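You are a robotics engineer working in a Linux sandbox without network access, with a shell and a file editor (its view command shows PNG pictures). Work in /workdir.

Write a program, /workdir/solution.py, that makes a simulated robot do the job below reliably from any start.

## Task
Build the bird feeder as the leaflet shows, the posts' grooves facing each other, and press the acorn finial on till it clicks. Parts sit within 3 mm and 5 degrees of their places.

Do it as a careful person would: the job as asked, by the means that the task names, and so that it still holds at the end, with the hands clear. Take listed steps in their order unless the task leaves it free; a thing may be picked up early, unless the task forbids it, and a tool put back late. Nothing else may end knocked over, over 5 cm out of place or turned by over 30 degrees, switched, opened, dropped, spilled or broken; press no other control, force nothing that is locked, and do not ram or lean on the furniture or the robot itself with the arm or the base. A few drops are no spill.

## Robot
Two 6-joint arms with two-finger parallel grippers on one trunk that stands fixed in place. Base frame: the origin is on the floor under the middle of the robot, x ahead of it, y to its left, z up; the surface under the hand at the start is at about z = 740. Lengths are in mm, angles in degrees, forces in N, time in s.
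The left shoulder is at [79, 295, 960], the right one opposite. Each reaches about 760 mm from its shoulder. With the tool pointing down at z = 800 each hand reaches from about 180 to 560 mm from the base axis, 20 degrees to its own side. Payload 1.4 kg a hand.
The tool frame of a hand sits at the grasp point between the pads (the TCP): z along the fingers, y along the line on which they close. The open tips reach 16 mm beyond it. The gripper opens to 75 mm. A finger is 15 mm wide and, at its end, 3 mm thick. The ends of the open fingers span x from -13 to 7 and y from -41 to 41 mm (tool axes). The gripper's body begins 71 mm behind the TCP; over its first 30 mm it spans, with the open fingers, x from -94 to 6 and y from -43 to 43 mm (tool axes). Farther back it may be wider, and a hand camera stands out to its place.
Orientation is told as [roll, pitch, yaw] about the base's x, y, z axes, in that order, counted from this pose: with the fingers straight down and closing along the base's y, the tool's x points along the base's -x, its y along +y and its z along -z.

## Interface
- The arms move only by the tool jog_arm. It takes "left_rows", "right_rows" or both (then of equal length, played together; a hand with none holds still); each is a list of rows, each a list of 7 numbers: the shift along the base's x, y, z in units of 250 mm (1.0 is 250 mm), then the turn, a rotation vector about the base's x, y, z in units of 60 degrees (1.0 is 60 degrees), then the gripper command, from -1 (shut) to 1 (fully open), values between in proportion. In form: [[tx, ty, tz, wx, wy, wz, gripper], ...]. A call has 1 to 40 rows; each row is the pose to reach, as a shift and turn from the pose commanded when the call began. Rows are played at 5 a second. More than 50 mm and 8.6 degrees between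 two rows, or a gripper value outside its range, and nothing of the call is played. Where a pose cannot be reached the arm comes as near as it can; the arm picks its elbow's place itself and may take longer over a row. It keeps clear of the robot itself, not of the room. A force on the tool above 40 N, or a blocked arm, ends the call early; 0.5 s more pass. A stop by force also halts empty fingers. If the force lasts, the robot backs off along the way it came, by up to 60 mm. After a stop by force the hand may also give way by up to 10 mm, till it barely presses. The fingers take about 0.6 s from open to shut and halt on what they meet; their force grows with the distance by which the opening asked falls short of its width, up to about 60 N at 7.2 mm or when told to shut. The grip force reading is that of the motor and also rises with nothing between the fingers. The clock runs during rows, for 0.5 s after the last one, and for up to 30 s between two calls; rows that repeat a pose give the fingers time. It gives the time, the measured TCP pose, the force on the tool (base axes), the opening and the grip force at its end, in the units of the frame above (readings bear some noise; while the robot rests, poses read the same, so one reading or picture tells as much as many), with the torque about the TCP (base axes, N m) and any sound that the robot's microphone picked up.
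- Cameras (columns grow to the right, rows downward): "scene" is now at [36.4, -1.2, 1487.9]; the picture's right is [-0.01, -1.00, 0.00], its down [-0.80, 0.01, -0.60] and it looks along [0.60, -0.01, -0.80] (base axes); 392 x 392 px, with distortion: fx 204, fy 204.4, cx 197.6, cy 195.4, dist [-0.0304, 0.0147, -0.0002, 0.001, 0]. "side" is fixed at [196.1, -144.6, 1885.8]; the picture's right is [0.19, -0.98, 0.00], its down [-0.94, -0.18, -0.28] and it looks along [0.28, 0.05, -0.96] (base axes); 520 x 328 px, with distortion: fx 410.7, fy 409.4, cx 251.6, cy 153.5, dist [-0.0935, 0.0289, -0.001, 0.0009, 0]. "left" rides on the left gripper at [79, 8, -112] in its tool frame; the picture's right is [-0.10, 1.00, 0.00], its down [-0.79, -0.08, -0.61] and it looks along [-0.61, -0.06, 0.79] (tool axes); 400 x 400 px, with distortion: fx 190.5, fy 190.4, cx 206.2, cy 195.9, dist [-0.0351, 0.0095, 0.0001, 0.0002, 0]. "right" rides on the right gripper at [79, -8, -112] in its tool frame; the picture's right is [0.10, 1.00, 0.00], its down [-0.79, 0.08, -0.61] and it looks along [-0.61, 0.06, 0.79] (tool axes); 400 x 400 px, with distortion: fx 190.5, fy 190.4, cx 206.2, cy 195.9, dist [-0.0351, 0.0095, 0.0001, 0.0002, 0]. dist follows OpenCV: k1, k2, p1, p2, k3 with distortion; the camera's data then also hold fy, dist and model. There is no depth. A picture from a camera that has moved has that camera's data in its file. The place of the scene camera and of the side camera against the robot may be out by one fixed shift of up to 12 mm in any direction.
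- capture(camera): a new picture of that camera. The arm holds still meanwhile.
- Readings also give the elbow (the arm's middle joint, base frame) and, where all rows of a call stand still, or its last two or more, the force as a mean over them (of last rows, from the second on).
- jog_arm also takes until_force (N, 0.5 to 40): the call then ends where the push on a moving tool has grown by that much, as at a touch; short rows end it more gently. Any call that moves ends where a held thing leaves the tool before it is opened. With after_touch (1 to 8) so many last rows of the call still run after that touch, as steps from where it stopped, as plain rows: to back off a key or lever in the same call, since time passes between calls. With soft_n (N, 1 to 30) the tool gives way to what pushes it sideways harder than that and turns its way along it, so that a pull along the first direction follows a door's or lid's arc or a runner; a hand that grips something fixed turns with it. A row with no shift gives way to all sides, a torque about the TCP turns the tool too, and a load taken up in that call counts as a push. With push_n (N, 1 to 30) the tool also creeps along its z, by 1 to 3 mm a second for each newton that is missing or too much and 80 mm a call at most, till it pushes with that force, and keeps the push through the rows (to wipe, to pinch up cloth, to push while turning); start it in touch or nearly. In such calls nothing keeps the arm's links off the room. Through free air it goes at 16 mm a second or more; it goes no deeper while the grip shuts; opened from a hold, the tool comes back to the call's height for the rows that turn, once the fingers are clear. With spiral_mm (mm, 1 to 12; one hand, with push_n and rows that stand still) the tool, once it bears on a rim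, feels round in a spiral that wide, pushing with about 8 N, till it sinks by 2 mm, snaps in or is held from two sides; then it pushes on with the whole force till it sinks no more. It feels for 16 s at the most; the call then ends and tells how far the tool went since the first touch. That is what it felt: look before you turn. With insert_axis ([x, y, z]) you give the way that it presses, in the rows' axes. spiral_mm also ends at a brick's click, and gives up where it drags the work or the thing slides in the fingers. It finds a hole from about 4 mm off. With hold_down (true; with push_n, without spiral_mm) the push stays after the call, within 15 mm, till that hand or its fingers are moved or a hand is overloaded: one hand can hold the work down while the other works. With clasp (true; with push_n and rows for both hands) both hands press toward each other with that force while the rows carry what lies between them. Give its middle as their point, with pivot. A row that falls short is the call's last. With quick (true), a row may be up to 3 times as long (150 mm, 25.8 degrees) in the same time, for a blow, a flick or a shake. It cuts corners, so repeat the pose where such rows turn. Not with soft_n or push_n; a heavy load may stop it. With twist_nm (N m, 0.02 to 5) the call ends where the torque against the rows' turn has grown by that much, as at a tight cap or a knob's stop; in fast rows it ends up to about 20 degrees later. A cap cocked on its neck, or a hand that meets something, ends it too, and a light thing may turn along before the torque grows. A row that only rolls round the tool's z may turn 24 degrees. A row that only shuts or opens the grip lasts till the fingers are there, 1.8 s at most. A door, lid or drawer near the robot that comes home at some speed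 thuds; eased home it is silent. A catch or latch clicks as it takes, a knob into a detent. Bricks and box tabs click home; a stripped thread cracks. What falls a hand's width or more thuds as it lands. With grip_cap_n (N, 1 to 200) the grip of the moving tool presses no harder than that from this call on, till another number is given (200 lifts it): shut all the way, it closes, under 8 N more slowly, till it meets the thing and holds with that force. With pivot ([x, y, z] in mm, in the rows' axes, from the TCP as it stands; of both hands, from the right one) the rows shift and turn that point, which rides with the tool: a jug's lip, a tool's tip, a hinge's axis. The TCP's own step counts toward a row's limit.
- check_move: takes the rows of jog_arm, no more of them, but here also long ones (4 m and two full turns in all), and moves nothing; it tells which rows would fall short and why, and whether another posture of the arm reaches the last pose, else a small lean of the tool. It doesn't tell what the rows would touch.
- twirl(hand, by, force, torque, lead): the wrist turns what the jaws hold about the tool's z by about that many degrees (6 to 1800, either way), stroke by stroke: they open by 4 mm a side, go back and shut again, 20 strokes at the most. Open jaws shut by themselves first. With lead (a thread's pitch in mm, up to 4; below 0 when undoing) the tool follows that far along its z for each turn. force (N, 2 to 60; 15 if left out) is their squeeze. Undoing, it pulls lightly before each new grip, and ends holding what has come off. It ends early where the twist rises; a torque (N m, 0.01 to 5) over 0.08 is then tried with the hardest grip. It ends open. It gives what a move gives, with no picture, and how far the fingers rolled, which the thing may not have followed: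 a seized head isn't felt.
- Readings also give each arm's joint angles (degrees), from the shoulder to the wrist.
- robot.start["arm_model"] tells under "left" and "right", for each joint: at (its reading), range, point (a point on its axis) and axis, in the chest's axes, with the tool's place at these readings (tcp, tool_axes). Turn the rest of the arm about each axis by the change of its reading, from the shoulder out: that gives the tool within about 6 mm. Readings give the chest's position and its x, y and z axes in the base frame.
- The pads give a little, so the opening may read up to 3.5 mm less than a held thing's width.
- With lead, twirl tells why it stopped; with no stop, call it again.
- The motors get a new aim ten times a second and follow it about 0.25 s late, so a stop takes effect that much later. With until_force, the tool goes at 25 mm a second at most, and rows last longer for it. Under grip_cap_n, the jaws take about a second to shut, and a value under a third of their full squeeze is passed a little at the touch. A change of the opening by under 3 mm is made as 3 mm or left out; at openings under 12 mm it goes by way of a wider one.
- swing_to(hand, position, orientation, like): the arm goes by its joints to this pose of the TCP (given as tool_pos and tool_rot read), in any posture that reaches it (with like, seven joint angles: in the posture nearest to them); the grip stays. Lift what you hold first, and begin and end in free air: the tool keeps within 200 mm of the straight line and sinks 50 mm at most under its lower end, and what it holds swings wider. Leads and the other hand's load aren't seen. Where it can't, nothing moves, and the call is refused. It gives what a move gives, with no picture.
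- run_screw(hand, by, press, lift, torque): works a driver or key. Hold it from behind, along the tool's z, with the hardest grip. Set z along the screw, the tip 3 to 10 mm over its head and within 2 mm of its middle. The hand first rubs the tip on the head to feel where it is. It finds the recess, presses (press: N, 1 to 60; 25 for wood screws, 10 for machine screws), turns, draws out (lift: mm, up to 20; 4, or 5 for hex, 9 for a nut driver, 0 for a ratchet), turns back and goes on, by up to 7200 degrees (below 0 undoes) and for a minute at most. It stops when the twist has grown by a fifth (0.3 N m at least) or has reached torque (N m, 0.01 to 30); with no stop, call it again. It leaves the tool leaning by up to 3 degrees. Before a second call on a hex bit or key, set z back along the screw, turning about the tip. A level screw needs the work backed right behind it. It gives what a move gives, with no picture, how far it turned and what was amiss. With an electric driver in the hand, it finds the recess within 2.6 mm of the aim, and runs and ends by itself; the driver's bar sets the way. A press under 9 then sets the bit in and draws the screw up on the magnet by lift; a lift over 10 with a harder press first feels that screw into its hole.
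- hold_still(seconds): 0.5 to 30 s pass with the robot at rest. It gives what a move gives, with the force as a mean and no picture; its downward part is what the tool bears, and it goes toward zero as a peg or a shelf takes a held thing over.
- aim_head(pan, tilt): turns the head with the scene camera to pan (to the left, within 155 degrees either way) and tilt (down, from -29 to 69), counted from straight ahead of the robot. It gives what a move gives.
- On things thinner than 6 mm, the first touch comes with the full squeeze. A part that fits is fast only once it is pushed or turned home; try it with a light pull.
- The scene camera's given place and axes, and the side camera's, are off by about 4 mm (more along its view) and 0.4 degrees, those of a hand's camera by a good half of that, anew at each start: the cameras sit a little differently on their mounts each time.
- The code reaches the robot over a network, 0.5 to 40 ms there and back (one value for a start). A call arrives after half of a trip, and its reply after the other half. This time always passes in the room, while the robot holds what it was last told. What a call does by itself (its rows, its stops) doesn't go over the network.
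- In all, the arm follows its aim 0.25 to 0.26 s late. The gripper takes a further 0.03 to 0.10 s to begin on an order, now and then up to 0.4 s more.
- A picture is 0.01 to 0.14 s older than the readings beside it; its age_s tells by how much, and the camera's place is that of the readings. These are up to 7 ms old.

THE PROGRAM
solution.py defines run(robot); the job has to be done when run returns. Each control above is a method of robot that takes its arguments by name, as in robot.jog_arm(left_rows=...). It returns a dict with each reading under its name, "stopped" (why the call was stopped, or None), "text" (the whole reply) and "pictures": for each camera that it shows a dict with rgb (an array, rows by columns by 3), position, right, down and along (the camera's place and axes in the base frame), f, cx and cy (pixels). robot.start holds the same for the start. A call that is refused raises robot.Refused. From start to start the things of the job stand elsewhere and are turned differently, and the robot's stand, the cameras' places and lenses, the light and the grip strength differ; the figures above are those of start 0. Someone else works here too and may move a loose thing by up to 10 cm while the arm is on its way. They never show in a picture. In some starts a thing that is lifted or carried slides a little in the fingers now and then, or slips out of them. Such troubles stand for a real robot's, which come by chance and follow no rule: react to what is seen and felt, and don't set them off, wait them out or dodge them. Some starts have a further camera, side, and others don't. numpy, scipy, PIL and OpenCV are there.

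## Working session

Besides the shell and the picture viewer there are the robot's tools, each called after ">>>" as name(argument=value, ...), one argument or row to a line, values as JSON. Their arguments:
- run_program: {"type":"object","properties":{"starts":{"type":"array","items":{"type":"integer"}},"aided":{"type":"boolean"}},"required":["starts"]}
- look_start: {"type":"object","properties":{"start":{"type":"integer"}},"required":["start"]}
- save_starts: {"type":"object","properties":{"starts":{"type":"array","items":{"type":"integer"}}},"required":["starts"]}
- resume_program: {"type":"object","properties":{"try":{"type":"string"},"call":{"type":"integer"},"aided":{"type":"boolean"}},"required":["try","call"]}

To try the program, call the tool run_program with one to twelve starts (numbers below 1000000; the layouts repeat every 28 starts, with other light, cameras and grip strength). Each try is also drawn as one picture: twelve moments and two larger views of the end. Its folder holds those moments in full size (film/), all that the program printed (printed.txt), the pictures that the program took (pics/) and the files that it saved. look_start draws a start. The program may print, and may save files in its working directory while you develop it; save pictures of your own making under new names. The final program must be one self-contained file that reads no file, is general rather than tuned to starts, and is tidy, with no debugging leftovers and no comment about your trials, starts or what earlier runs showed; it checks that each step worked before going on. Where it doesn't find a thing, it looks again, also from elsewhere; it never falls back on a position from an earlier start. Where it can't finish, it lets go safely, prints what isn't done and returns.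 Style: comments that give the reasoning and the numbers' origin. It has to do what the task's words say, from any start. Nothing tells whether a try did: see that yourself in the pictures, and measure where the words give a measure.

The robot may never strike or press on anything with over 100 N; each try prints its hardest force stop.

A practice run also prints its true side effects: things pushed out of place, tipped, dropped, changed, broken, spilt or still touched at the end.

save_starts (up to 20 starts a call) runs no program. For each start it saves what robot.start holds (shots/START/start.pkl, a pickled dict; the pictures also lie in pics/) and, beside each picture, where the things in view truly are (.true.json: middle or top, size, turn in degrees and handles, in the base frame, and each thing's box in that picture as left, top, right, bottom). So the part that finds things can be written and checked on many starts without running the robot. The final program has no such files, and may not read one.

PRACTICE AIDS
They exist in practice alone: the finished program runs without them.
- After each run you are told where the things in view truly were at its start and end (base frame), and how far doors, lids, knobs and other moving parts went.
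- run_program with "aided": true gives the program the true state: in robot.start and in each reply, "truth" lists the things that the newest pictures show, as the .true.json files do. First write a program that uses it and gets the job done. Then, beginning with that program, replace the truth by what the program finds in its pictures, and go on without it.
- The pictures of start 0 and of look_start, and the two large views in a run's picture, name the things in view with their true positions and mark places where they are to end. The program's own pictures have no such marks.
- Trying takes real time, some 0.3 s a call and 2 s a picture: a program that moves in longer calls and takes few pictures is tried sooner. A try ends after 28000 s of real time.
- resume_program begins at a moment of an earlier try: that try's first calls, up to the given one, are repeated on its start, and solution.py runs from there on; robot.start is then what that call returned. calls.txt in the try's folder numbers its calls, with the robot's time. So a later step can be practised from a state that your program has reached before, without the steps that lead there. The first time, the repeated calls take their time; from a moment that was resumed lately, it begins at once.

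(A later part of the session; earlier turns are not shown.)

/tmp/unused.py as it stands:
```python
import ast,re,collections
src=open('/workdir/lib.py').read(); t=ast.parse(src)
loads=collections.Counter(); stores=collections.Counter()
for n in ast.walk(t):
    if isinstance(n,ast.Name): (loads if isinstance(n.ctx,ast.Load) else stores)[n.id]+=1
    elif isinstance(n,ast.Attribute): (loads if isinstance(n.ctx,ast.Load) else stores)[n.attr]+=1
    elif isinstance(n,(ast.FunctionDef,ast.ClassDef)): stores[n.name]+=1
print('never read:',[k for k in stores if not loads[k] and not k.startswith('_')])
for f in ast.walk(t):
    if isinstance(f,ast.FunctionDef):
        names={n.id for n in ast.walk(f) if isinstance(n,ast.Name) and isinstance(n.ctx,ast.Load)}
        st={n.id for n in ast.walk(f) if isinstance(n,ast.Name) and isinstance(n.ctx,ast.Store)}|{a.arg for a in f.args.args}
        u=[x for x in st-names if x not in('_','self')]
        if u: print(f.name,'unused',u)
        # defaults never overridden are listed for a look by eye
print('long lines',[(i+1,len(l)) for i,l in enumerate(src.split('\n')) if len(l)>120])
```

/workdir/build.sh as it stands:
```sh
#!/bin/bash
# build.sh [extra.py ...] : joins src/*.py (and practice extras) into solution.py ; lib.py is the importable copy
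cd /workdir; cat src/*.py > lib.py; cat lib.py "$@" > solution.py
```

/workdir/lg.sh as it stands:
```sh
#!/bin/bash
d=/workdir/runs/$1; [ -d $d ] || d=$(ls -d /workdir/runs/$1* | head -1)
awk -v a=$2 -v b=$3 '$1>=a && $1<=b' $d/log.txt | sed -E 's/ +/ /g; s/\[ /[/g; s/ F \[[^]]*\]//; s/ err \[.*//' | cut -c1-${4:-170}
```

```bash
cd /workdir; ./lg.sh 061_start222 170 192 200; ./build.sh; python3 /tmp/unused.py; grep -c "practice" solution.py
```

```text
 170 349.9 stroke True corner [5.9 -0.3 -4. ] rel [5. -0.3 104.7] [-0.2 -11.9 0. ] gap 2.9
 171 356.0 stroke True corner [-6.6 -0.1 -11.1] rel [-6.6 0.1 88.8] [0.3 -0.2 -0.2] gap 2.9
 171 356.0 sweep
 172 360.8 stroke True corner [-1.6 -0. -15.6] rel [-1.6 -0. 84.4] [-0.1 0.1 0.1] gap 2.9
 172 360.8 ENTER wall True [0. 0.]
 173 362.5 stroke True corner [1.1 -1. -36.6] rel [1.1 -1. 63.4] [0. -0.3 -0.1] gap 2.9
 174 365.9 stroke True corner [-1.1 -0.2 -100.5] rel [-1.1 -0.2 -0.5] [-0.2 0. 0.1] gap 2.9
 174 365.9 LOWER wall True
 175 367.4 grip 22.0 gap 22.1 rel [0.2 -0.2 0. ] [-0. -0. 0.4] gap 22.1
 176 369.2 line l miss [-1.4 -1.2 2.4] rel [0.2 -0.2 0. ] [-0. -0. 0.4] gap 22.1 
 177 369.2 confirm base True 2419/0.82/0.98/1 
 177 369.2 pic 46 post:578/0.89/2 post:691/0.73/0 post:400/0.86/2 post:473/0.82/0 rel [0.2 -0.2 -0. ] [-0. -0. 0.4] gap 22.1
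 177 369.2 confirm wall True 136/0.72/0.98/0 rel [0.2 -0.2 -0. ] [-0. 0. 0.4] gap 22.1 doubt [0.5, 0.8, 0.1, 0.4, 0.9, 0.5]
 177 369.2 misfit 0.01 
 177 369.2 SEATED rel [0.2 -0.2 -0. ] [-0. 0. 0.4] gap 22.1
 177 369.2 CHECKPOINT 06
 177 369.2 PICK wall left tilt 25 [288.9 312.5 796.9]
 178 374.9 travel r [220.4 -500.5 1010.3] q [-54.3 7. 90.4 82.9 -0.3 -0.6]
 179 379.4 !! None ["left hand out of reach, approached as far as the arm can: row 19 (row 19: the arm would meet the robot's body; short by 9.0 mm and 2.0 degrees)"]
 180 380.1 !! None ["left hand out of reach, approached as far as the arm can: row 1 (row 1: the arm would meet the robot's body; short by 5.0 mm and 2.0 degrees)"]
 181 380.9 !! None ["left hand out of reach, approached as far as the arm can: row 1 (row 1: the arm would meet the robot's body; short by 6.0 mm and 2.0 degrees)"]
 181 380.9 TROUBLE the left arm is held up
 181 380.9 PICK wall left tilt 20 [288.9 312.5 796.9]
 182 385.6 travel l [271.4 311.6 880.3] q [2.5 -20.1 144. 35.1 1. 2.1]
 183 385.6 confirm panel rack True 1545/0.86/0.93/27 
 183 385.6 pic 47 post :281/1.00/4 base:185/0.87/0 pane:344/0.63/0 pane:251/0.67/1 post:339/0.94/0 post:166/0.87/0 
 183 385.6 confirm wall True 289/0.94/0.97/0 
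 184 387.4 line l miss [0.8 -0.4 0.6] 
 185 387.4 confirm panel rack True 1504/0.86/0.93/2 
 185 387.4 pic 48 panel:1504/0.86/2 post :252/1.00/0 base:160/0.99/0 pane:401/0.88/0 post:341/0.98/0 
 185 387.4 confirm wall True 325/0.91/0.98/1 
 186 389.1 line l miss [0.6 -0.1 1.1] 
 187 390.6 grip 0 gap 3.1 
 188 392.8 line l miss [1.7 0.1 1.2] 
 188 392.8 SEAT wall [407.9 -56.1 764. ]
 190 400.1 travel l [407.9 -53.7 976.3] q [-45.1 47.2 38. 74.8 -9.5 -27. ]
 191 400.1 confirm base True 2183/0.75/0.93/2 
 191 400.1 pic 49 base:576/0.70/1 roof:183/0.63/0 frame:414/0.95/0 post:249/0.72/4 post:370/0.91/4 post:184/0.78/0 post:355/0.91/1 rel [1.4 1.2 122.3] [0.4 -0.4 0.7] gap 3.1
 191 400.1 confirm wall True 329/0.88/1.00/0 rel [4.3 1.2 123.4] [0.4 -2. 0.8] gap 3.1 doubt [0.3, 0.9, 2.2, 0.6, 0.2, 0.2]
 191 400.1 SECOND LOOK
 192 404.7 travel r [288.3 -154.5 976.4] q [29.8 -47.7 151.1 14.5 8.1 4.1]
never read: ['run']
long lines []
0
```

```bash
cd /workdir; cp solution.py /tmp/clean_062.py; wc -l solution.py
```

```text
2599 solution.py
```

>>> run_program(
  starts=[224,225,226,227,228,229,230,231,232,233,234,235],
)

```text
start 224: the program ran to its end; ended at 798 s after 369 calls; force stops 0; side effects: none; picture: runs/062_start224/film.png
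truly, at the start (base frame, mm): feeder base middle [483.0, -33.0, 758.0], turned -1.0 degrees; seed cone middle [563.0, -239.0, 758.0], turned -150.0 degrees; grooved post middle [652.0, 326.0, 813.0], turned -88.0 degrees; grooved post middle [654.0, 266.0, 813.0], turned -88.0 degrees; grooved post middle [656.0, 206.0, 813.0], turned -88.0 degrees; grooved post middle [658.0, 146.0, 813.0], turned -88.0 degrees; port wall middle [366.0, 320.0, 797.0], turned 5.0 degrees; window pane middle [377.0, 200.0, 797.0], turned 5.0 degrees; port wall middle [372.0, 260.0, 797.0], turned 5.0 degrees; window pane middle [383.0, 141.0, 797.0], turned 5.0 degrees; top frame middle [487.0, -485.0, 746.0], turned -113.0 degrees; feeder roof middle [709.0, -407.0, 787.0], turned 60.0 degrees; round cupola roof middle [420.0, -267.0, 749.0], turned -95.0 degrees; acorn finial middle [623.0, -171.0, 752.0], turned -22.0 degrees; panel rack middle [374.0, 230.0, 754.0], turned -85.0 degrees; post rack middle [655.0, 236.0, 753.0], turned -88.0 degrees
truly, at the end (base frame, mm): feeder base middle [467.0, -33.0, 758.0], turned 10.0 degrees; seed cone middle [467.0, -34.0, 782.0], turned -100.0 degrees; grooved post middle [409.0, 8.0, 811.0], turned -80.0 degrees; grooved post middle [426.0, -91.0, 811.0], turned 10.0 degrees; grooved post middle [508.0, 24.0, 811.0], turned -171.0 degrees; grooved post middle [525.0, -74.0, 811.0], turned 100.0 degrees; port wall middle [459.0, 16.0, 813.0], turned 9.0 degrees; window pane middle [516.0, -26.0, 813.0], turned -80.0 degrees; port wall middle [476.0, -83.0, 813.0], turned 10.0 degrees; window pane middle [418.0, -42.0, 813.0], turned -80.0 degrees; top frame middle [467.0, -34.0, 870.0], turned -81.0 degrees; feeder roof middle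 [468.0, -34.0, 915.0], turned 99.0 degrees; round cupola roof middle [468.0, -35.0, 943.0], turned -67.0 degrees; acorn finial middle [468.0, -34.0, 970.0], turned -169.0 degrees; panel rack middle [374.0, 230.0, 754.0], turned -85.0 degrees
The feeder is built, and the acorn has clicked.

start 225: the program ran to its end; ended at 646 s after 322 calls; force stops 0; side effects: none; picture: runs/062_start225/film.png
truly, at the start (base frame, mm): feeder base middle [420.0, -60.0, 758.0], turned -1.0 degrees; seed cone middle [570.0, 86.0, 758.0], turned -31.0 degrees; grooved post middle [475.0, 438.0, 813.0], turned -76.0 degrees; grooved post middle [490.0, 380.0, 813.0], turned -76.0 degrees; grooved post middle [504.0, 322.0, 813.0], turned -76.0 degrees; grooved post middle [519.0, 264.0, 813.0], turned -76.0 degrees; port wall middle [356.0, 350.0, 797.0], turned -4.0 degrees; window pane middle [348.0, 230.0, 797.0], turned -4.0 degrees; port wall middle [352.0, 290.0, 797.0], turned -4.0 degrees; window pane middle [343.0, 170.0, 797.0], turned -4.0 degrees; top frame middle [400.0, -289.0, 746.0], turned 5.0 degrees; feeder roof middle [678.0, -262.0, 787.0], turned 72.0 degrees; round cupola roof middle [613.0, -87.0, 749.0], turned 11.0 degrees; acorn finial middle [620.0, 3.0, 752.0], turned -60.0 degrees; panel rack middle [350.0, 260.0, 754.0], turned -94.0 degrees; post rack middle [497.0, 351.0, 753.0], turned -76.0 degrees
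truly, at the end (base frame, mm): feeder base middle [420.0, -60.0, 758.0], turned -1.0 degrees; seed cone middle [420.0, -60.0, 782.0], turned -56.0 degrees; grooved post middle [371.0, -9.0, 811.0], turned -92.0 degrees; grooved post middle [369.0, -109.0, 811.0], turned -1.0 degrees; grooved post middle [471.0, -11.0, 811.0], turned -180.0 degrees; grooved post middle [469.0, -111.0, 811.0], turned 88.0 degrees; port wall middle [470.0, -60.0, 813.0], turned -92.0 degrees; window pane middle [421.0, -11.0, 813.0], turned -1.0 degrees; port wall middle [370.0, -58.0, 813.0], turned -91.0 degrees; window pane middle [419.0, -110.0, 813.0], turned -1.0 degrees; top frame middle [420.0, -60.0, 870.0], turned -1.0 degrees; feeder roof middle [420.0, -60.0, 915.0], turned 89.0 degrees; round cupola roof middle [421.0, -59.0, 943.0], turned -11.0 degrees; acorn finial middle [420.0, -60.0, 970.0], turned -165.0 degrees; panel rack middle [350.0, 260.0, 754.0], turned -94.0 degrees; post rack middle [497.0, 351.0, 753.0], turned -76.0 degrees
The feeder is built, and the acorn has clicked.

start 226: the program ran to its end; ended at 698 s after 325 calls; force stops 0; side effects: none; picture: runs/062_start226/film.png
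truly, at the start (base frame, mm): feeder base middle [376.0, -16.0, 758.0], turned 116.0 degrees; seed cone middle [516.0, -189.0, 758.0], turned 18.0 degrees; grooved post middle [437.0, 346.0, 813.0], turned -81.0 degrees; grooved post middle [446.0, 287.0, 813.0], turned -81.0 degrees; grooved post middle [455.0, 227.0, 813.0], turned -81.0 degrees; grooved post middle [464.0, 168.0, 813.0], turned -81.0 degrees; port wall middle [311.0, 357.0, 797.0], turned -17.0 degrees; window pane middle [276.0, 242.0, 797.0], turned -17.0 degrees; port wall middle [293.0, 299.0, 797.0], turned -17.0 degrees; window pane middle [259.0, 184.0, 797.0], turned -17.0 degrees; top frame middle [326.0, -362.0, 746.0], turned 77.0 degrees; feeder roof middle [539.0, -450.0, 787.0], turned -101.0 degrees; round cupola roof middle [403.0, -232.0, 749.0], turned 15.0 degrees; acorn finial middle [527.0, 27.0, 752.0], turned -88.0 degrees; panel rack middle [285.0, 270.0, 754.0], turned -107.0 degrees; post rack middle [451.0, 257.0, 753.0], turned -81.0 degrees
truly, at the end (base frame, mm): feeder base middle [376.0, -16.0, 758.0], turned 116.0 degrees; seed cone middle [376.0, -16.0, 782.0], turned 38.0 degrees; grooved post middle [309.0, 8.0, 811.0], turned -64.0 degrees; grooved post middle [399.0, 52.0, 811.0], turned -154.0 degrees; grooved post middle [443.0, -38.0, 811.0], turned 116.0 degrees; grooved post middle [354.0, -83.0, 811.0], turned 25.0 degrees; port wall middle [399.0, -60.0, 813.0], turned -153.0 degrees; window pane middle [421.0, 8.0, 813.0], turned -64.0 degrees; port wall middle [354.0, 30.0, 813.0], turned -154.0 degrees; window pane middle [332.0, -37.0, 813.0], turned -64.0 degrees; top frame middle [377.0, -15.0, 870.0], turned -154.0 degrees; feeder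 roof middle [378.0, -15.0, 915.0], turned -64.0 degrees; round cupola roof middle [377.0, -15.0, 943.0], turned 42.0 degrees; acorn finial middle [378.0, -15.0, 970.0], turned -169.0 degrees; panel rack middle [285.0, 271.0, 754.0], turned -107.0 degrees; post rack middle [450.0, 257.0, 753.0], turned -81.0 degrees
Trying again, as the wall is not where it was
The feeder is built, and the acorn has clicked.

start 227: the program ran to its end; ended at 752 s after 355 calls; force stops 0; side effects: none; picture: runs/062_start227/film.png
truly, at the start (base frame, mm): feeder base middle [519.0, -35.0, 758.0], turned 179.0 degrees; seed cone middle [340.0, -59.0, 758.0], turned 132.0 degrees; grooved post middle [628.0, 308.0, 813.0], turned -111.0 degrees; grooved post middle [606.0, 252.0, 813.0], turned -111.0 degrees; grooved post middle [584.0, 196.0, 813.0], turned -111.0 degrees; grooved post middle [562.0, 140.0, 813.0], turned -111.0 degrees; port wall middle [447.0, 315.0, 797.0], turned -5.0 degrees; window pane middle [437.0, 195.0, 797.0], turned -5.0 degrees; port wall middle [442.0, 255.0, 797.0], turned -5.0 degrees; window pane middle [432.0, 136.0, 797.0], turned -5.0 degrees; top frame middle [345.0, -336.0, 746.0], turned 95.0 degrees; feeder roof middle [542.0, -489.0, 787.0], turned -9.0 degrees; round cupola roof middle [531.0, -223.0, 749.0], turned -140.0 degrees; acorn finial middle [469.0, -356.0, 752.0], turned -177.0 degrees; panel rack middle [440.0, 225.0, 754.0], turned -95.0 degrees; post rack middle [595.0, 224.0, 753.0], turned -111.0 degrees
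truly, at the end (base frame, mm): feeder base middle [478.0, -36.0, 758.0], turned -168.0 degrees; seed cone middle [479.0, -36.0, 782.0], turned 141.0 degrees; grooved post middle [419.0, 4.0, 811.0], turned -78.0 degrees; grooved post middle [439.0, -94.0, 811.0], turned 10.0 degrees; grooved post middle [518.0, 24.0, 811.0], turned -168.0 degrees; grooved post middle [538.0, -75.0, 811.0], turned 102.0 degrees; port wall middle [489.0, -84.0, 813.0], turned 11.0 degrees; window pane middle [528.0, -26.0, 813.0], turned -79.0 degrees; port wall middle [469.0, 14.0, 813.0], turned 11.0 degrees; window pane middle [430.0, -45.0, 813.0], turned -78.0 degrees; top frame middle [478.0, -36.0, 870.0], turned 101.0 degrees; feeder roof middle [478.0, -37.0, 915.0], turned 11.0 degrees; round cupola roof middle [478.0, -37.0, 943.0], turned -104.0 degrees; acorn finial middle [478.0, -37.0, 970.0], turned -155.0 degrees; panel rack middle [440.0, 225.0, 754.0], turned -95.0 degrees
The feeder is built, and the acorn has clicked.

start 228: the program ran to its end; ended at 741 s after 352 calls; force stops 0; side effects: none; picture: runs/062_start228/film.png
truly, at the start (base frame, mm): feeder base middle [446.0, -40.0, 758.0], turned -1.0 degrees; seed cone middle [628.0, -173.0, 758.0], turned -121.0 degrees; grooved post middle [606.0, 275.0, 813.0], turned -78.0 degrees; grooved post middle [619.0, 216.0, 813.0], turned -78.0 degrees; grooved post middle [631.0, 158.0, 813.0], turned -78.0 degrees; grooved post middle [643.0, 99.0, 813.0], turned -78.0 degrees; port wall middle [376.0, 327.0, 797.0], turned -10.0 degrees; window pane middle [355.0, 208.0, 797.0], turned -10.0 degrees; port wall middle [365.0, 267.0, 797.0], turned -10.0 degrees; window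 pane middle [345.0, 149.0, 797.0], turned -10.0 degrees; top frame middle [459.0, -355.0, 746.0], turned -112.0 degrees; feeder roof middle [716.0, -363.0, 787.0], turned -126.0 degrees; round cupola roof middle [361.0, -196.0, 749.0], turned -124.0 degrees; acorn finial middle [592.0, -41.0, 752.0], turned -1.0 degrees; panel rack middle [360.0, 238.0, 754.0], turned -100.0 degrees; post rack middle [625.0, 187.0, 753.0], turned -78.0 degrees
truly, at the end (base frame, mm): feeder base middle [446.0, -39.0, 758.0], turned -1.0 degrees; seed cone middle [446.0, -39.0, 782.0], turned -103.0 degrees; grooved post middle [495.0, -91.0, 811.0], turned 89.0 degrees; grooved post middle [497.0, 9.0, 811.0], turned 179.0 degrees; grooved post middle [394.0, -89.0, 811.0], turned -1.0 degrees; grooved post middle [396.0, 12.0, 811.0], turned -91.0 degrees; port wall middle [496.0, -42.0, 813.0], turned -91.0 degrees; window pane middle [447.0, 11.0, 813.0], turned -1.0 degrees; port wall middle [395.0, -39.0, 813.0], turned -91.0 degrees; window pane middle [445.0, -90.0, 813.0], turned -1.0 degrees; top frame middle [446.0, -40.0, 870.0], turned -91.0 degrees; feeder roof middle [446.0, -41.0, 915.0], turned -91.0 degrees; round cupola roof middle [447.0, -41.0, 943.0], turned -166.0 degrees; acorn finial middle [446.0, -41.0, 970.0], turned 148.0 degrees; panel rack middle [360.0, 238.0, 754.0], turned -100.0 degrees
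Trying again, as the cupola is not where it was
The feeder is built, and the acorn has clicked.

start 229: the program ran to its end; ended at 753 s after 377 calls; force stops 0; side effects: none; picture: runs/062_start229/film.png
truly, at the start (base frame, mm): feeder base middle [409.0, -7.0, 758.0], turned -152.0 degrees; seed cone middle [509.0, -185.0, 758.0], turned 19.0 degrees; grooved post middle [634.0, 345.0, 813.0], turned -87.0 degrees; grooved post middle [638.0, 286.0, 813.0], turned -87.0 degrees; grooved post middle [641.0, 226.0, 813.0], turned -87.0 degrees; grooved post middle [645.0, 166.0, 813.0], turned -87.0 degrees; port wall middle [466.0, 406.0, 797.0], turned -4.0 degrees; window pane middle [457.0, 286.0, 797.0], turned -4.0 degrees; port wall middle [461.0, 346.0, 797.0], turned -4.0 degrees; window pane middle [453.0, 226.0, 797.0], turned -4.0 degrees; top frame middle [347.0, -341.0, 746.0], turned 179.0 degrees; feeder roof middle [562.0, -425.0, 787.0], turned -88.0 degrees; round cupola roof middle [604.0, -55.0, 749.0], turned -92.0 degrees; acorn finial middle [566.0, -274.0, 752.0], turned 94.0 degrees; panel rack middle [459.0, 316.0, 754.0], turned -94.0 degrees; post rack middle [640.0, 256.0, 753.0], turned -87.0 degrees
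truly, at the end (base frame, mm): feeder base middle [409.0, -7.0, 758.0], turned -152.0 degrees; seed cone middle [410.0, -7.0, 782.0], turned 36.0 degrees; grooved post middle [342.0, 14.0, 811.0], turned -61.0 degrees; grooved post middle [430.0, 61.0, 811.0], turned -152.0 degrees; grooved post middle [389.0, -74.0, 811.0], turned 28.0 degrees; grooved post middle [477.0, -27.0, 811.0], turned 118.0 degrees; port wall middle [387.0, 38.0, 813.0], turned 28.0 degrees; window pane middle [366.0, -30.0, 813.0], turned -62.0 degrees; port wall middle [434.0, -51.0, 813.0], turned 28.0 degrees; window pane middle [453.0, 17.0, 813.0], turned -62.0 degrees; top frame middle [410.0, -6.0, 870.0], turned -152.0 degrees; feeder roof middle [410.0, -5.0, 915.0], turned -62.0 degrees; round cupola roof middle [409.0, -6.0, 943.0], turned -71.0 degrees; acorn finial middle [410.0, -5.0, 970.0], turned -117.0 degrees; panel rack middle [459.0, 316.0, 754.0], turned -94.0 degrees
Trying again, as the right arm cannot reach
The feeder is built, and the acorn has clicked.

start 230: the program ran to its end; ended at 766 s after 367 calls; force stops 0; side effects: none; picture: runs/062_start230/film.png
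truly, at the start (base frame, mm): feeder base middle [345.0, -49.0, 758.0], turned 93.0 degrees; seed cone middle [448.0, -204.0, 758.0], turned 166.0 degrees; grooved post middle [612.0, 252.0, 813.0], turned -96.0 degrees; grooved post middle [606.0, 192.0, 813.0], turned -96.0 degrees; grooved post middle [599.0, 132.0, 813.0], turned -96.0 degrees; grooved post middle [593.0, 73.0, 813.0], turned -96.0 degrees; port wall middle [421.0, 299.0, 797.0], turned -26.0 degrees; window pane middle [368.0, 191.0, 797.0], turned -26.0 degrees; port wall middle [394.0, 245.0, 797.0], turned -26.0 degrees; window pane middle [342.0, 137.0, 797.0], turned -26.0 degrees; top frame middle [357.0, -432.0, 746.0], turned 73.0 degrees; feeder roof middle [545.0, -372.0, 787.0], turned 171.0 degrees; round cupola roof middle [328.0, -282.0, 749.0], turned -79.0 degrees; acorn finial middle [526.0, -240.0, 752.0], turned -66.0 degrees; panel rack middle [381.0, 218.0, 754.0], turned -116.0 degrees; post rack middle [603.0, 162.0, 753.0], turned -96.0 degrees
truly, at the end (base frame, mm): feeder base middle [345.0, -49.0, 758.0], turned 93.0 degrees; seed cone middle [345.0, -49.0, 782.0], turned -170.0 degrees; grooved post middle [293.0, -1.0, 811.0], turned -86.0 degrees; grooved post middle [298.0, -102.0, 811.0], turned 3.0 degrees; grooved post middle [393.0, 4.0, 811.0], turned -177.0 degrees; grooved post middle [398.0, -96.0, 811.0], turned 93.0 degrees; window pane middle [396.0, -45.0, 813.0], turned -87.0 degrees; port wall middle [343.0, 1.0, 813.0], turned 2.0 degrees; window pane middle [296.0, -50.0, 813.0], turned -87.0 degrees; top frame middle [345.0, -49.0, 870.0], turned 93.0 degrees; feeder roof middle [345.0, -49.0, 915.0], turned -177.0 degrees; round cupola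 roof middle [345.0, -49.0, 943.0], turned -116.0 degrees; acorn finial middle [345.0, -49.0, 970.0], turned -133.0 degrees; panel rack middle [381.0, 218.0, 754.0], turned -116.0 degrees
The feeder is built, and the acorn has clicked.

start 231: the program ran to its end; ended at 721 s after 347 calls; force stops 0; side effects: none; picture: runs/062_start231/film.png
truly, at the start (base frame, mm): feeder base middle [455.0, -34.0, 758.0], turned 90.0 degrees; seed cone middle [276.0, -154.0, 758.0], turned -120.0 degrees; grooved post middle [504.0, 402.0, 813.0], turned -72.0 degrees; grooved post middle [523.0, 345.0, 813.0], turned -72.0 degrees; grooved post middle [542.0, 288.0, 813.0], turned -72.0 degrees; grooved post middle [560.0, 231.0, 813.0], turned -72.0 degrees; port wall middle [349.0, 340.0, 797.0], turned 0.0 degrees; window pane middle [349.0, 220.0, 797.0], turned 0.0 degrees; port wall middle [349.0, 280.0, 797.0], turned 0.0 degrees; window pane middle [350.0, 160.0, 797.0], turned 0.0 degrees; top frame middle [307.0, -392.0, 746.0], turned 65.0 degrees; feeder roof middle [523.0, -449.0, 787.0], turned -107.0 degrees; round cupola roof middle [516.0, -296.0, 749.0], turned -120.0 degrees; acorn finial middle [292.0, 61.0, 752.0], turned -137.0 degrees; panel rack middle [349.0, 250.0, 754.0], turned -90.0 degrees; post rack middle [532.0, 316.0, 753.0], turned -72.0 degrees
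truly, at the end (base frame, mm): feeder base middle [454.0, -34.0, 758.0], turned 90.0 degrees; seed cone middle [455.0, -34.0, 782.0], turned -76.0 degrees; grooved post middle [405.0, 17.0, 811.0], turned -91.0 degrees; grooved post middle [505.0, 16.0, 811.0], turned 180.0 degrees; grooved post middle [504.0, -84.0, 811.0], turned 90.0 degrees; grooved post middle [404.0, -83.0, 811.0], turned 0.0 degrees; port wall middle [404.0, -33.0, 813.0], turned -90.0 degrees; window pane middle [454.0, 17.0, 813.0], turned 0.0 degrees; port wall middle [505.0, -34.0, 813.0], turned -90.0 degrees; window pane middle [453.0, -84.0, 813.0], turned -1.0 degrees; top frame middle [454.0, -34.0, 870.0], turned 180.0 degrees; feeder roof middle [454.0, -33.0, 915.0], turned -90.0 degrees; round cupola roof middle [454.0, -33.0, 943.0], turned -95.0 degrees; acorn finial middle [454.0, -33.0, 970.0], turned 135.0 degrees; panel rack middle [349.0, 250.0, 754.0], turned -90.0 degrees
The feeder is built, and the acorn has clicked.

start 232: the program ran to its end; ended at 782 s after 363 calls; force stops 0; side effects: none; picture: runs/062_start232/film.png
truly, at the start (base frame, mm): feeder base middle [513.0, -50.0, 758.0], turned 105.0 degrees; seed cone middle [335.0, -71.0, 758.0], turned -100.0 degrees; grooved post middle [635.0, 320.0, 813.0], turned -111.0 degrees; grooved post middle [613.0, 265.0, 813.0], turned -111.0 degrees; grooved post middle [591.0, 209.0, 813.0], turned -111.0 degrees; grooved post middle [569.0, 153.0, 813.0], turned -111.0 degrees; port wall middle [376.0, 294.0, 797.0], turned -1.0 degrees; window pane middle [374.0, 174.0, 797.0], turned -1.0 degrees; port wall middle [375.0, 234.0, 797.0], turned -1.0 degrees; window pane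 middle [373.0, 114.0, 797.0], turned -1.0 degrees; top frame middle [435.0, -374.0, 746.0], turned 178.0 degrees; feeder roof middle [735.0, -408.0, 787.0], turned 33.0 degrees; round cupola roof middle [335.0, -222.0, 749.0], turned -47.0 degrees; acorn finial middle [562.0, -284.0, 752.0], turned -170.0 degrees; panel rack middle [374.0, 204.0, 754.0], turned -91.0 degrees; post rack middle [602.0, 237.0, 753.0], turned -111.0 degrees
truly, at the end (base frame, mm): feeder base middle [491.0, -51.0, 758.0], turned 118.0 degrees; seed cone middle [491.0, -50.0, 782.0], turned -102.0 degrees; grooved post middle [423.0, -30.0, 811.0], turned -62.0 degrees; grooved post middle [511.0, 17.0, 811.0], turned -151.0 degrees; grooved post middle [471.0, -118.0, 811.0], turned 29.0 degrees; grooved post middle [559.0, -71.0, 811.0], turned 118.0 degrees; port wall middle [467.0, -6.0, 813.0], turned 28.0 degrees; window pane middle [446.0, -74.0, 813.0], turned -62.0 degrees; port wall middle [514.0, -95.0, 813.0], turned 28.0 degrees; window pane middle [536.0, -27.0, 813.0], turned -62.0 degrees; top frame middle [491.0, -50.0, 870.0], turned -152.0 degrees; feeder roof middle [492.0, -50.0, 915.0], turned 28.0 degrees; round cupola roof middle [491.0, -50.0, 943.0], turned -89.0 degrees; acorn finial middle [348.0, -200.0, 752.0], turned -163.0 degrees; panel rack middle [374.0, 204.0, 754.0], turned -91.0 degrees
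Giving up, as no hand can bring the acorn to its place. Not done: acorn

start 233: the program ran to its end; ended at 773 s after 374 calls; force stops 0; side effects: none; picture: runs/062_start233/film.png
truly, at the start (base frame, mm): feeder base middle [402.0, -53.0, 758.0], turned -88.0 degrees; seed cone middle [567.0, -18.0, 758.0], turned -105.0 degrees; grooved post middle [581.0, 261.0, 813.0], turned -81.0 degrees; grooved post middle [590.0, 202.0, 813.0], turned -81.0 degrees; grooved post middle [599.0, 143.0, 813.0], turned -81.0 degrees; grooved post middle [608.0, 84.0, 813.0], turned -81.0 degrees; port wall middle [354.0, 278.0, 797.0], turned 21.0 degrees; window pane middle [397.0, 166.0, 797.0], turned 21.0 degrees; port wall middle [376.0, 222.0, 797.0], turned 21.0 degrees; window pane middle [419.0, 110.0, 797.0], turned 21.0 degrees; top frame middle [354.0, -439.0, 746.0], turned -118.0 degrees; feeder roof middle [561.0, -367.0, 787.0], turned 170.0 degrees; round cupola roof middle [515.0, -199.0, 749.0], turned 162.0 degrees; acorn finial middle [330.0, -211.0, 752.0], turned -142.0 degrees; panel rack middle [386.0, 194.0, 754.0], turned -69.0 degrees
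truly, at the end (base frame, mm): feeder base middle [402.0, -53.0, 758.0], turned -88.0 degrees; seed cone middle [402.0, -53.0, 782.0], turned -121.0 degrees; grooved post middle [450.0, -1.0, 811.0], turned -179.0 degrees; grooved post middle [453.0, -101.0, 811.0], turned 93.0 degrees; grooved post middle [353.0, -104.0, 811.0], turned 2.0 degrees; grooved post middle [350.0, -4.0, 811.0], turned -88.0 degrees; port wall middle [404.0, -103.0, 813.0], turned 1.0 degrees; window pane middle [352.0, -53.0, 813.0], turned -88.0 degrees; port wall middle [401.0, -2.0, 813.0], turned 1.0 degrees; window pane middle [451.0, -50.0, 813.0], turned 92.0 degrees; top frame middle [402.0, -52.0, 870.0], turned -88.0 degrees; feeder roof middle [402.0, -52.0, 915.0], turned -178.0 degrees; round cupola roof middle [402.0, -52.0, 943.0], turned -178.0 degrees; acorn finial middle [402.0, -52.0, 970.0], turned -168.0 degrees
The feeder is built, and the acorn has clicked.

start 234: the program ran to its end; ended at 620 s after 307 calls; force stops 0; side effects: none; picture: runs/062_start234/film.png
truly, at the start (base frame, mm): feeder base middle [318.0, 13.0, 758.0], turned -9.0 degrees; seed cone middle [512.0, -6.0, 758.0], turned -140.0 degrees; grooved post middle [559.0, 373.0, 813.0], turned -115.0 degrees; grooved post middle [533.0, 318.0, 813.0], turned -115.0 degrees; grooved post middle [508.0, 264.0, 813.0], turned -115.0 degrees; grooved post middle [482.0, 210.0, 813.0], turned -115.0 degrees; port wall middle [254.0, 350.0, 797.0], turned 17.0 degrees; window pane middle [290.0, 236.0, 797.0], turned 17.0 degrees; port wall middle [272.0, 293.0, 797.0], turned 17.0 degrees; window pane middle [308.0, 178.0, 797.0], turned 17.0 degrees; top frame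 middle [309.0, -399.0, 746.0], turned 4.0 degrees; feeder roof middle [537.0, -385.0, 787.0], turned 40.0 degrees; round cupola roof middle [581.0, -114.0, 749.0], turned -35.0 degrees; acorn finial middle [422.0, -134.0, 752.0], turned -150.0 degrees; panel rack middle [281.0, 264.0, 754.0], turned -73.0 degrees; post rack middle [520.0, 291.0, 753.0], turned -115.0 degrees
truly, at the end (base frame, mm): feeder base middle [318.0, 13.0, 758.0], turned -9.0 degrees; seed cone middle [318.0, 14.0, 782.0], turned -128.0 degrees; grooved post middle [276.0, 71.0, 811.0], turned -100.0 degrees; grooved post middle [260.0, -28.0, 811.0], turned -10.0 degrees; grooved post middle [375.0, 55.0, 811.0], turned 171.0 degrees; grooved post middle [359.0, -44.0, 811.0], turned 81.0 degrees; port wall middle [367.0, 6.0, 813.0], turned -99.0 degrees; window pane middle [325.0, 63.0, 813.0], turned -9.0 degrees; port wall middle [268.0, 23.0, 813.0], turned -99.0 degrees; window pane middle [309.0, -35.0, 813.0], turned -9.0 degrees; top frame middle [317.0, 14.0, 870.0], turned 171.0 degrees; feeder roof middle [317.0, 14.0, 915.0], turned 171.0 degrees; round cupola roof middle [316.0, 14.0, 943.0], turned 5.0 degrees; acorn finial middle [317.0, 14.0, 970.0], turned -130.0 degrees; panel rack middle [281.0, 264.0, 754.0], turned -73.0 degrees; post rack middle [520.0, 291.0, 753.0], turned -115.0 degrees
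Trying again, as the left hand met something
The feeder is built, and the acorn has clicked.

start 235: the program ran to its end; ended at 672 s after 330 calls; force stops 0; side effects: none; picture: runs/062_start235/film.png
truly, at the start (base frame, mm): feeder base middle [417.0, 92.0, 758.0], turned 0.0 degrees; seed cone middle [595.0, -173.0, 758.0], turned 104.0 degrees; grooved post middle [558.0, 335.0, 813.0], turned -86.0 degrees; grooved post middle [562.0, 275.0, 813.0], turned -86.0 degrees; grooved post middle [566.0, 216.0, 813.0], turned -86.0 degrees; grooved post middle [570.0, 156.0, 813.0], turned -86.0 degrees; port wall middle [378.0, 411.0, 797.0], turned 5.0 degrees; window pane middle [388.0, 291.0, 797.0], turned 5.0 degrees; port wall middle [383.0, 351.0, 797.0], turned 5.0 degrees; window pane middle [392.0, 232.0, 797.0], turned 5.0 degrees; top frame middle [403.0, -225.0, 746.0], turned -178.0 degrees; feeder roof middle [598.0, -394.0, 787.0], turned -112.0 degrees; round cupola roof middle [632.0, -50.0, 749.0], turned -117.0 degrees; acorn finial middle [348.0, -82.0, 752.0], turned -138.0 degrees; panel rack middle [385.0, 321.0, 754.0], turned -85.0 degrees; post rack middle [564.0, 245.0, 753.0], turned -86.0 degrees
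truly, at the end (base frame, mm): feeder base middle [417.0, 92.0, 758.0], turned 0.0 degrees; seed cone middle [417.0, 92.0, 782.0], turned 126.0 degrees; grooved post middle [367.0, 142.0, 811.0], turned -90.0 degrees; grooved post middle [367.0, 42.0, 811.0], turned 0.0 degrees; grooved post middle [468.0, 142.0, 811.0], turned -179.0 degrees; grooved post middle [467.0, 42.0, 811.0], turned 90.0 degrees; port wall middle [467.0, 91.0, 813.0], turned -90.0 degrees; window pane middle [417.0, 142.0, 813.0], turned 0.0 degrees; port wall middle [367.0, 92.0, 813.0], turned -90.0 degrees; window pane middle [416.0, 42.0, 813.0], turned 0.0 degrees; top frame middle [417.0, 92.0, 870.0], turned -90.0 degrees; feeder roof middle [417.0, 92.0, 915.0], turned -1.0 degrees; round cupola roof middle [417.0, 92.0, 943.0], turned -89.0 degrees; acorn finial middle [417.0, 92.0, 970.0], turned -154.0 degrees; panel rack middle [385.0, 321.0, 754.0], turned -85.0 degrees
The feeder is built, and the acorn has clicked.
```

```bash
cd /workdir; ls; cmp solution.py /tmp/clean_062.py && echo same_as_clean; wc -l solution.py; ls -d runs/* tries/* 2>/dev/null | tail -20
```

```text
an1.py
an10.py
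an11.py
an12.py
an13.py
an2.py
an3.py
an4.py
an5.py
an6.py
an7.py
an8.py
an9.py
armfit.py
ba.py
ba2.py
ba26.pkl
ba26b.pkl
body_xy.pkl
build.sh
dbg.py
ed.py
explib.py
kin0.py
lay.py
ld.py
lg.sh
lib.py
log.txt
mkck.py
models0.py
p_acorn.py
p_body.py
pics
prog.py
prog_bias.py
prog_drop.py
prog_jam.py
prog_off.py
prog_peck.py
prog_perch.py
prog_up.py
replay.py
runs
sheet.py
shots
show.py
sm.sh
solution.py
src
start0
startcams.pkl
t1.py
t2.py
t3.py
t4.py
t_acorn.py
t_gamma.py
t_off.py
t_plan.py
t_scene.py
t_sheet.py
t_table.py
t_track.py
t_why.py
t_x.py
v
vis.py
same_as_clean
2599 solution.py
runs/061_start216
runs/061_start217
runs/061_start218
runs/061_start219
runs/061_start220
runs/061_start221
runs/061_start222
runs/061_start223
runs/062_start224
runs/062_start225
runs/062_start226
runs/062_start227
runs/062_start228
runs/062_start229
runs/062_start230
runs/062_start231
runs/062_start232
runs/062_start233
runs/062_start234
runs/062_start235
```

```bash
cd /workdir; ls runs/062_start232 runs/062_start232/film; cat runs/062_start232/printed.txt; tail -30 runs/062_start232/calls.txt | cut -c1-220; for s in 226 228 229 234; do echo == $s; cat runs/062_start$s/printed.txt; done
```

```text
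runs/062_start232:
calls.txt
film
film.png
pics
printed.txt
solution.py

runs/062_start232/film:
00_0s.png
01_24s.png
02_62s.png
03_97s.png
04_131s.png
05_197s.png
06_248s.png
07_342s.png
08_423s.png
09_523s.png
10_731s.png
11_782s.png
Giving up, as no hand can bring the acorn to its place. Not done: acorn
334 687.5 s jog_arm
335 687.5 s capture
336 688.9 s jog_arm
337 690.0 s jog_arm
338 691.5 s jog_arm
339 693.2 s jog_arm
340 702.2 s jog_arm
341 703.5 s jog_arm
342 703.5 s capture
343 704.9 s jog_arm
344 704.9 s capture
345 707.8 s jog_arm
346 709.8 s jog_arm
347 711.3 s jog_arm
348 713.0 s jog_arm
349 713.0 s capture
350 730.6 s jog_arm
351 730.6 s capture
352 732.2 s jog_arm
353 732.2 s capture
354 733.6 s jog_arm
355 735.1 s jog_arm
356 736.8 s jog_arm
357 742.9 s jog_arm
358 742.9 s capture
359 745.1 s jog_arm
360 746.6 s jog_arm
361 748.3 s jog_arm
362 748.3 s capture
363 781.8 s jog_arm
== 226
Trying again, as the wall is not where it was
The feeder is built, and the acorn has clicked.
== 228
Trying again, as the cupola is not where it was
The feeder is built, and the acorn has clicked.
== 229
Trying again, as the right arm cannot reach
The feeder is built, and the acorn has clicked.
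== 234
Trying again, as the left hand met something
The feeder is built, and the acorn has clicked.
```

View /workdir/runs/062_start232/film.png

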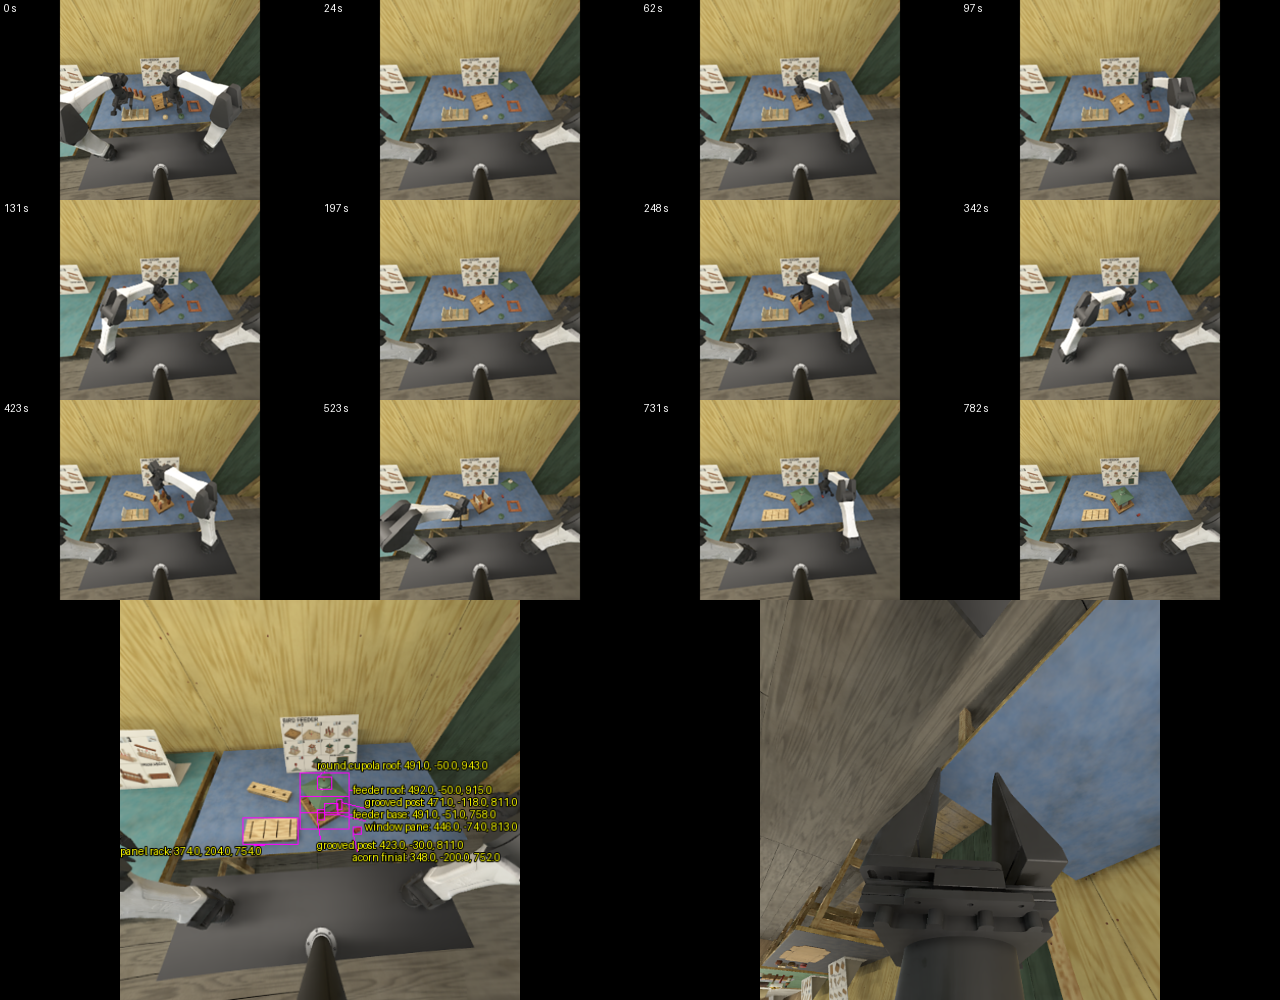

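```bash
cd /workdir; ls runs/062_start232/pics | grep png | tail -16; sed -n 318,345p runs/062_start232/calls.txt | cut -c1-200; cat sheet.py | head -40; wc -l src/*
```

```text
351_right.png
356_right.png
359_right.png
361_right.png
366_right.png
368_right.png
376_right.png
378_right.png
381_right.png
388_right.png
390_right.png
395_right.png
398_right.png
400_right.png
405_right.png
409_right.png
318 657.1 s jog_arm
319 658.8 s jog_arm
320 665.8 s jog_arm
321 665.8 s capture
322 667.4 s jog_arm
323 667.4 s capture
324 668.9 s jog_arm
325 670.0 s jog_arm
326 671.3 s jog_arm
327 675.0 s jog_arm
328 676.5 s jog_arm
329 678.0 s jog_arm
330 679.7 s jog_arm
331 679.7 s capture
332 685.8 s jog_arm
333 685.8 s capture
334 687.5 s jog_arm
335 687.5 s capture
336 688.9 s jog_arm
337 690.0 s jog_arm
338 691.5 s jog_arm
339 693.2 s jog_arm
340 702.2 s jog_arm
341 703.5 s jog_arm
342 703.5 s capture
343 704.9 s jog_arm
344 704.9 s capture
345 707.8 s jog_arm
import pickle,cv2,numpy as np,sys
def sheet(ims,cols,path='v/a.png'):
    h=max(i.shape[0] for i in ims); w=max(i.shape[1] for i in ims)
    ims=[cv2.copyMakeBorder(i,0,h-i.shape[0],0,w-i.shape[1],cv2.BORDER_CONSTANT) for i in ims]
    while len(ims)%cols: ims.append(np.zeros_like(ims[0]))
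    cv2.imwrite(path,np.vstack([np.hstack(ims[r:r+cols]) for r in range(0,len(ims),cols)]))
def crop(rgb,box,s,label=None,flip=True):
    x0,y0,x1,y1=box
    im=rgb[y0:y1,x0:x1,::-1]
    if flip: im=im[::-1,::-1]
    im=cv2.resize(np.ascontiguousarray(im),None,fx=s,fy=s,interpolation=cv2.INTER_CUBIC)
    if label is not None: cv2.putText(im,str(label),(3,18),0,0.6,(0,255,255),2)
    return im
   176 src/10_geometry.py
   230 src/20_shapes.py
   372 src/30_picture.py
   155 src/40_estimate.py
   333 src/50_arm.py
   323 src/60_scene.py
   217 src/70_plan.py
   146 src/80_fitting.py
   338 src/85_skills.py
   309 src/90_job.py
  2599 total
```

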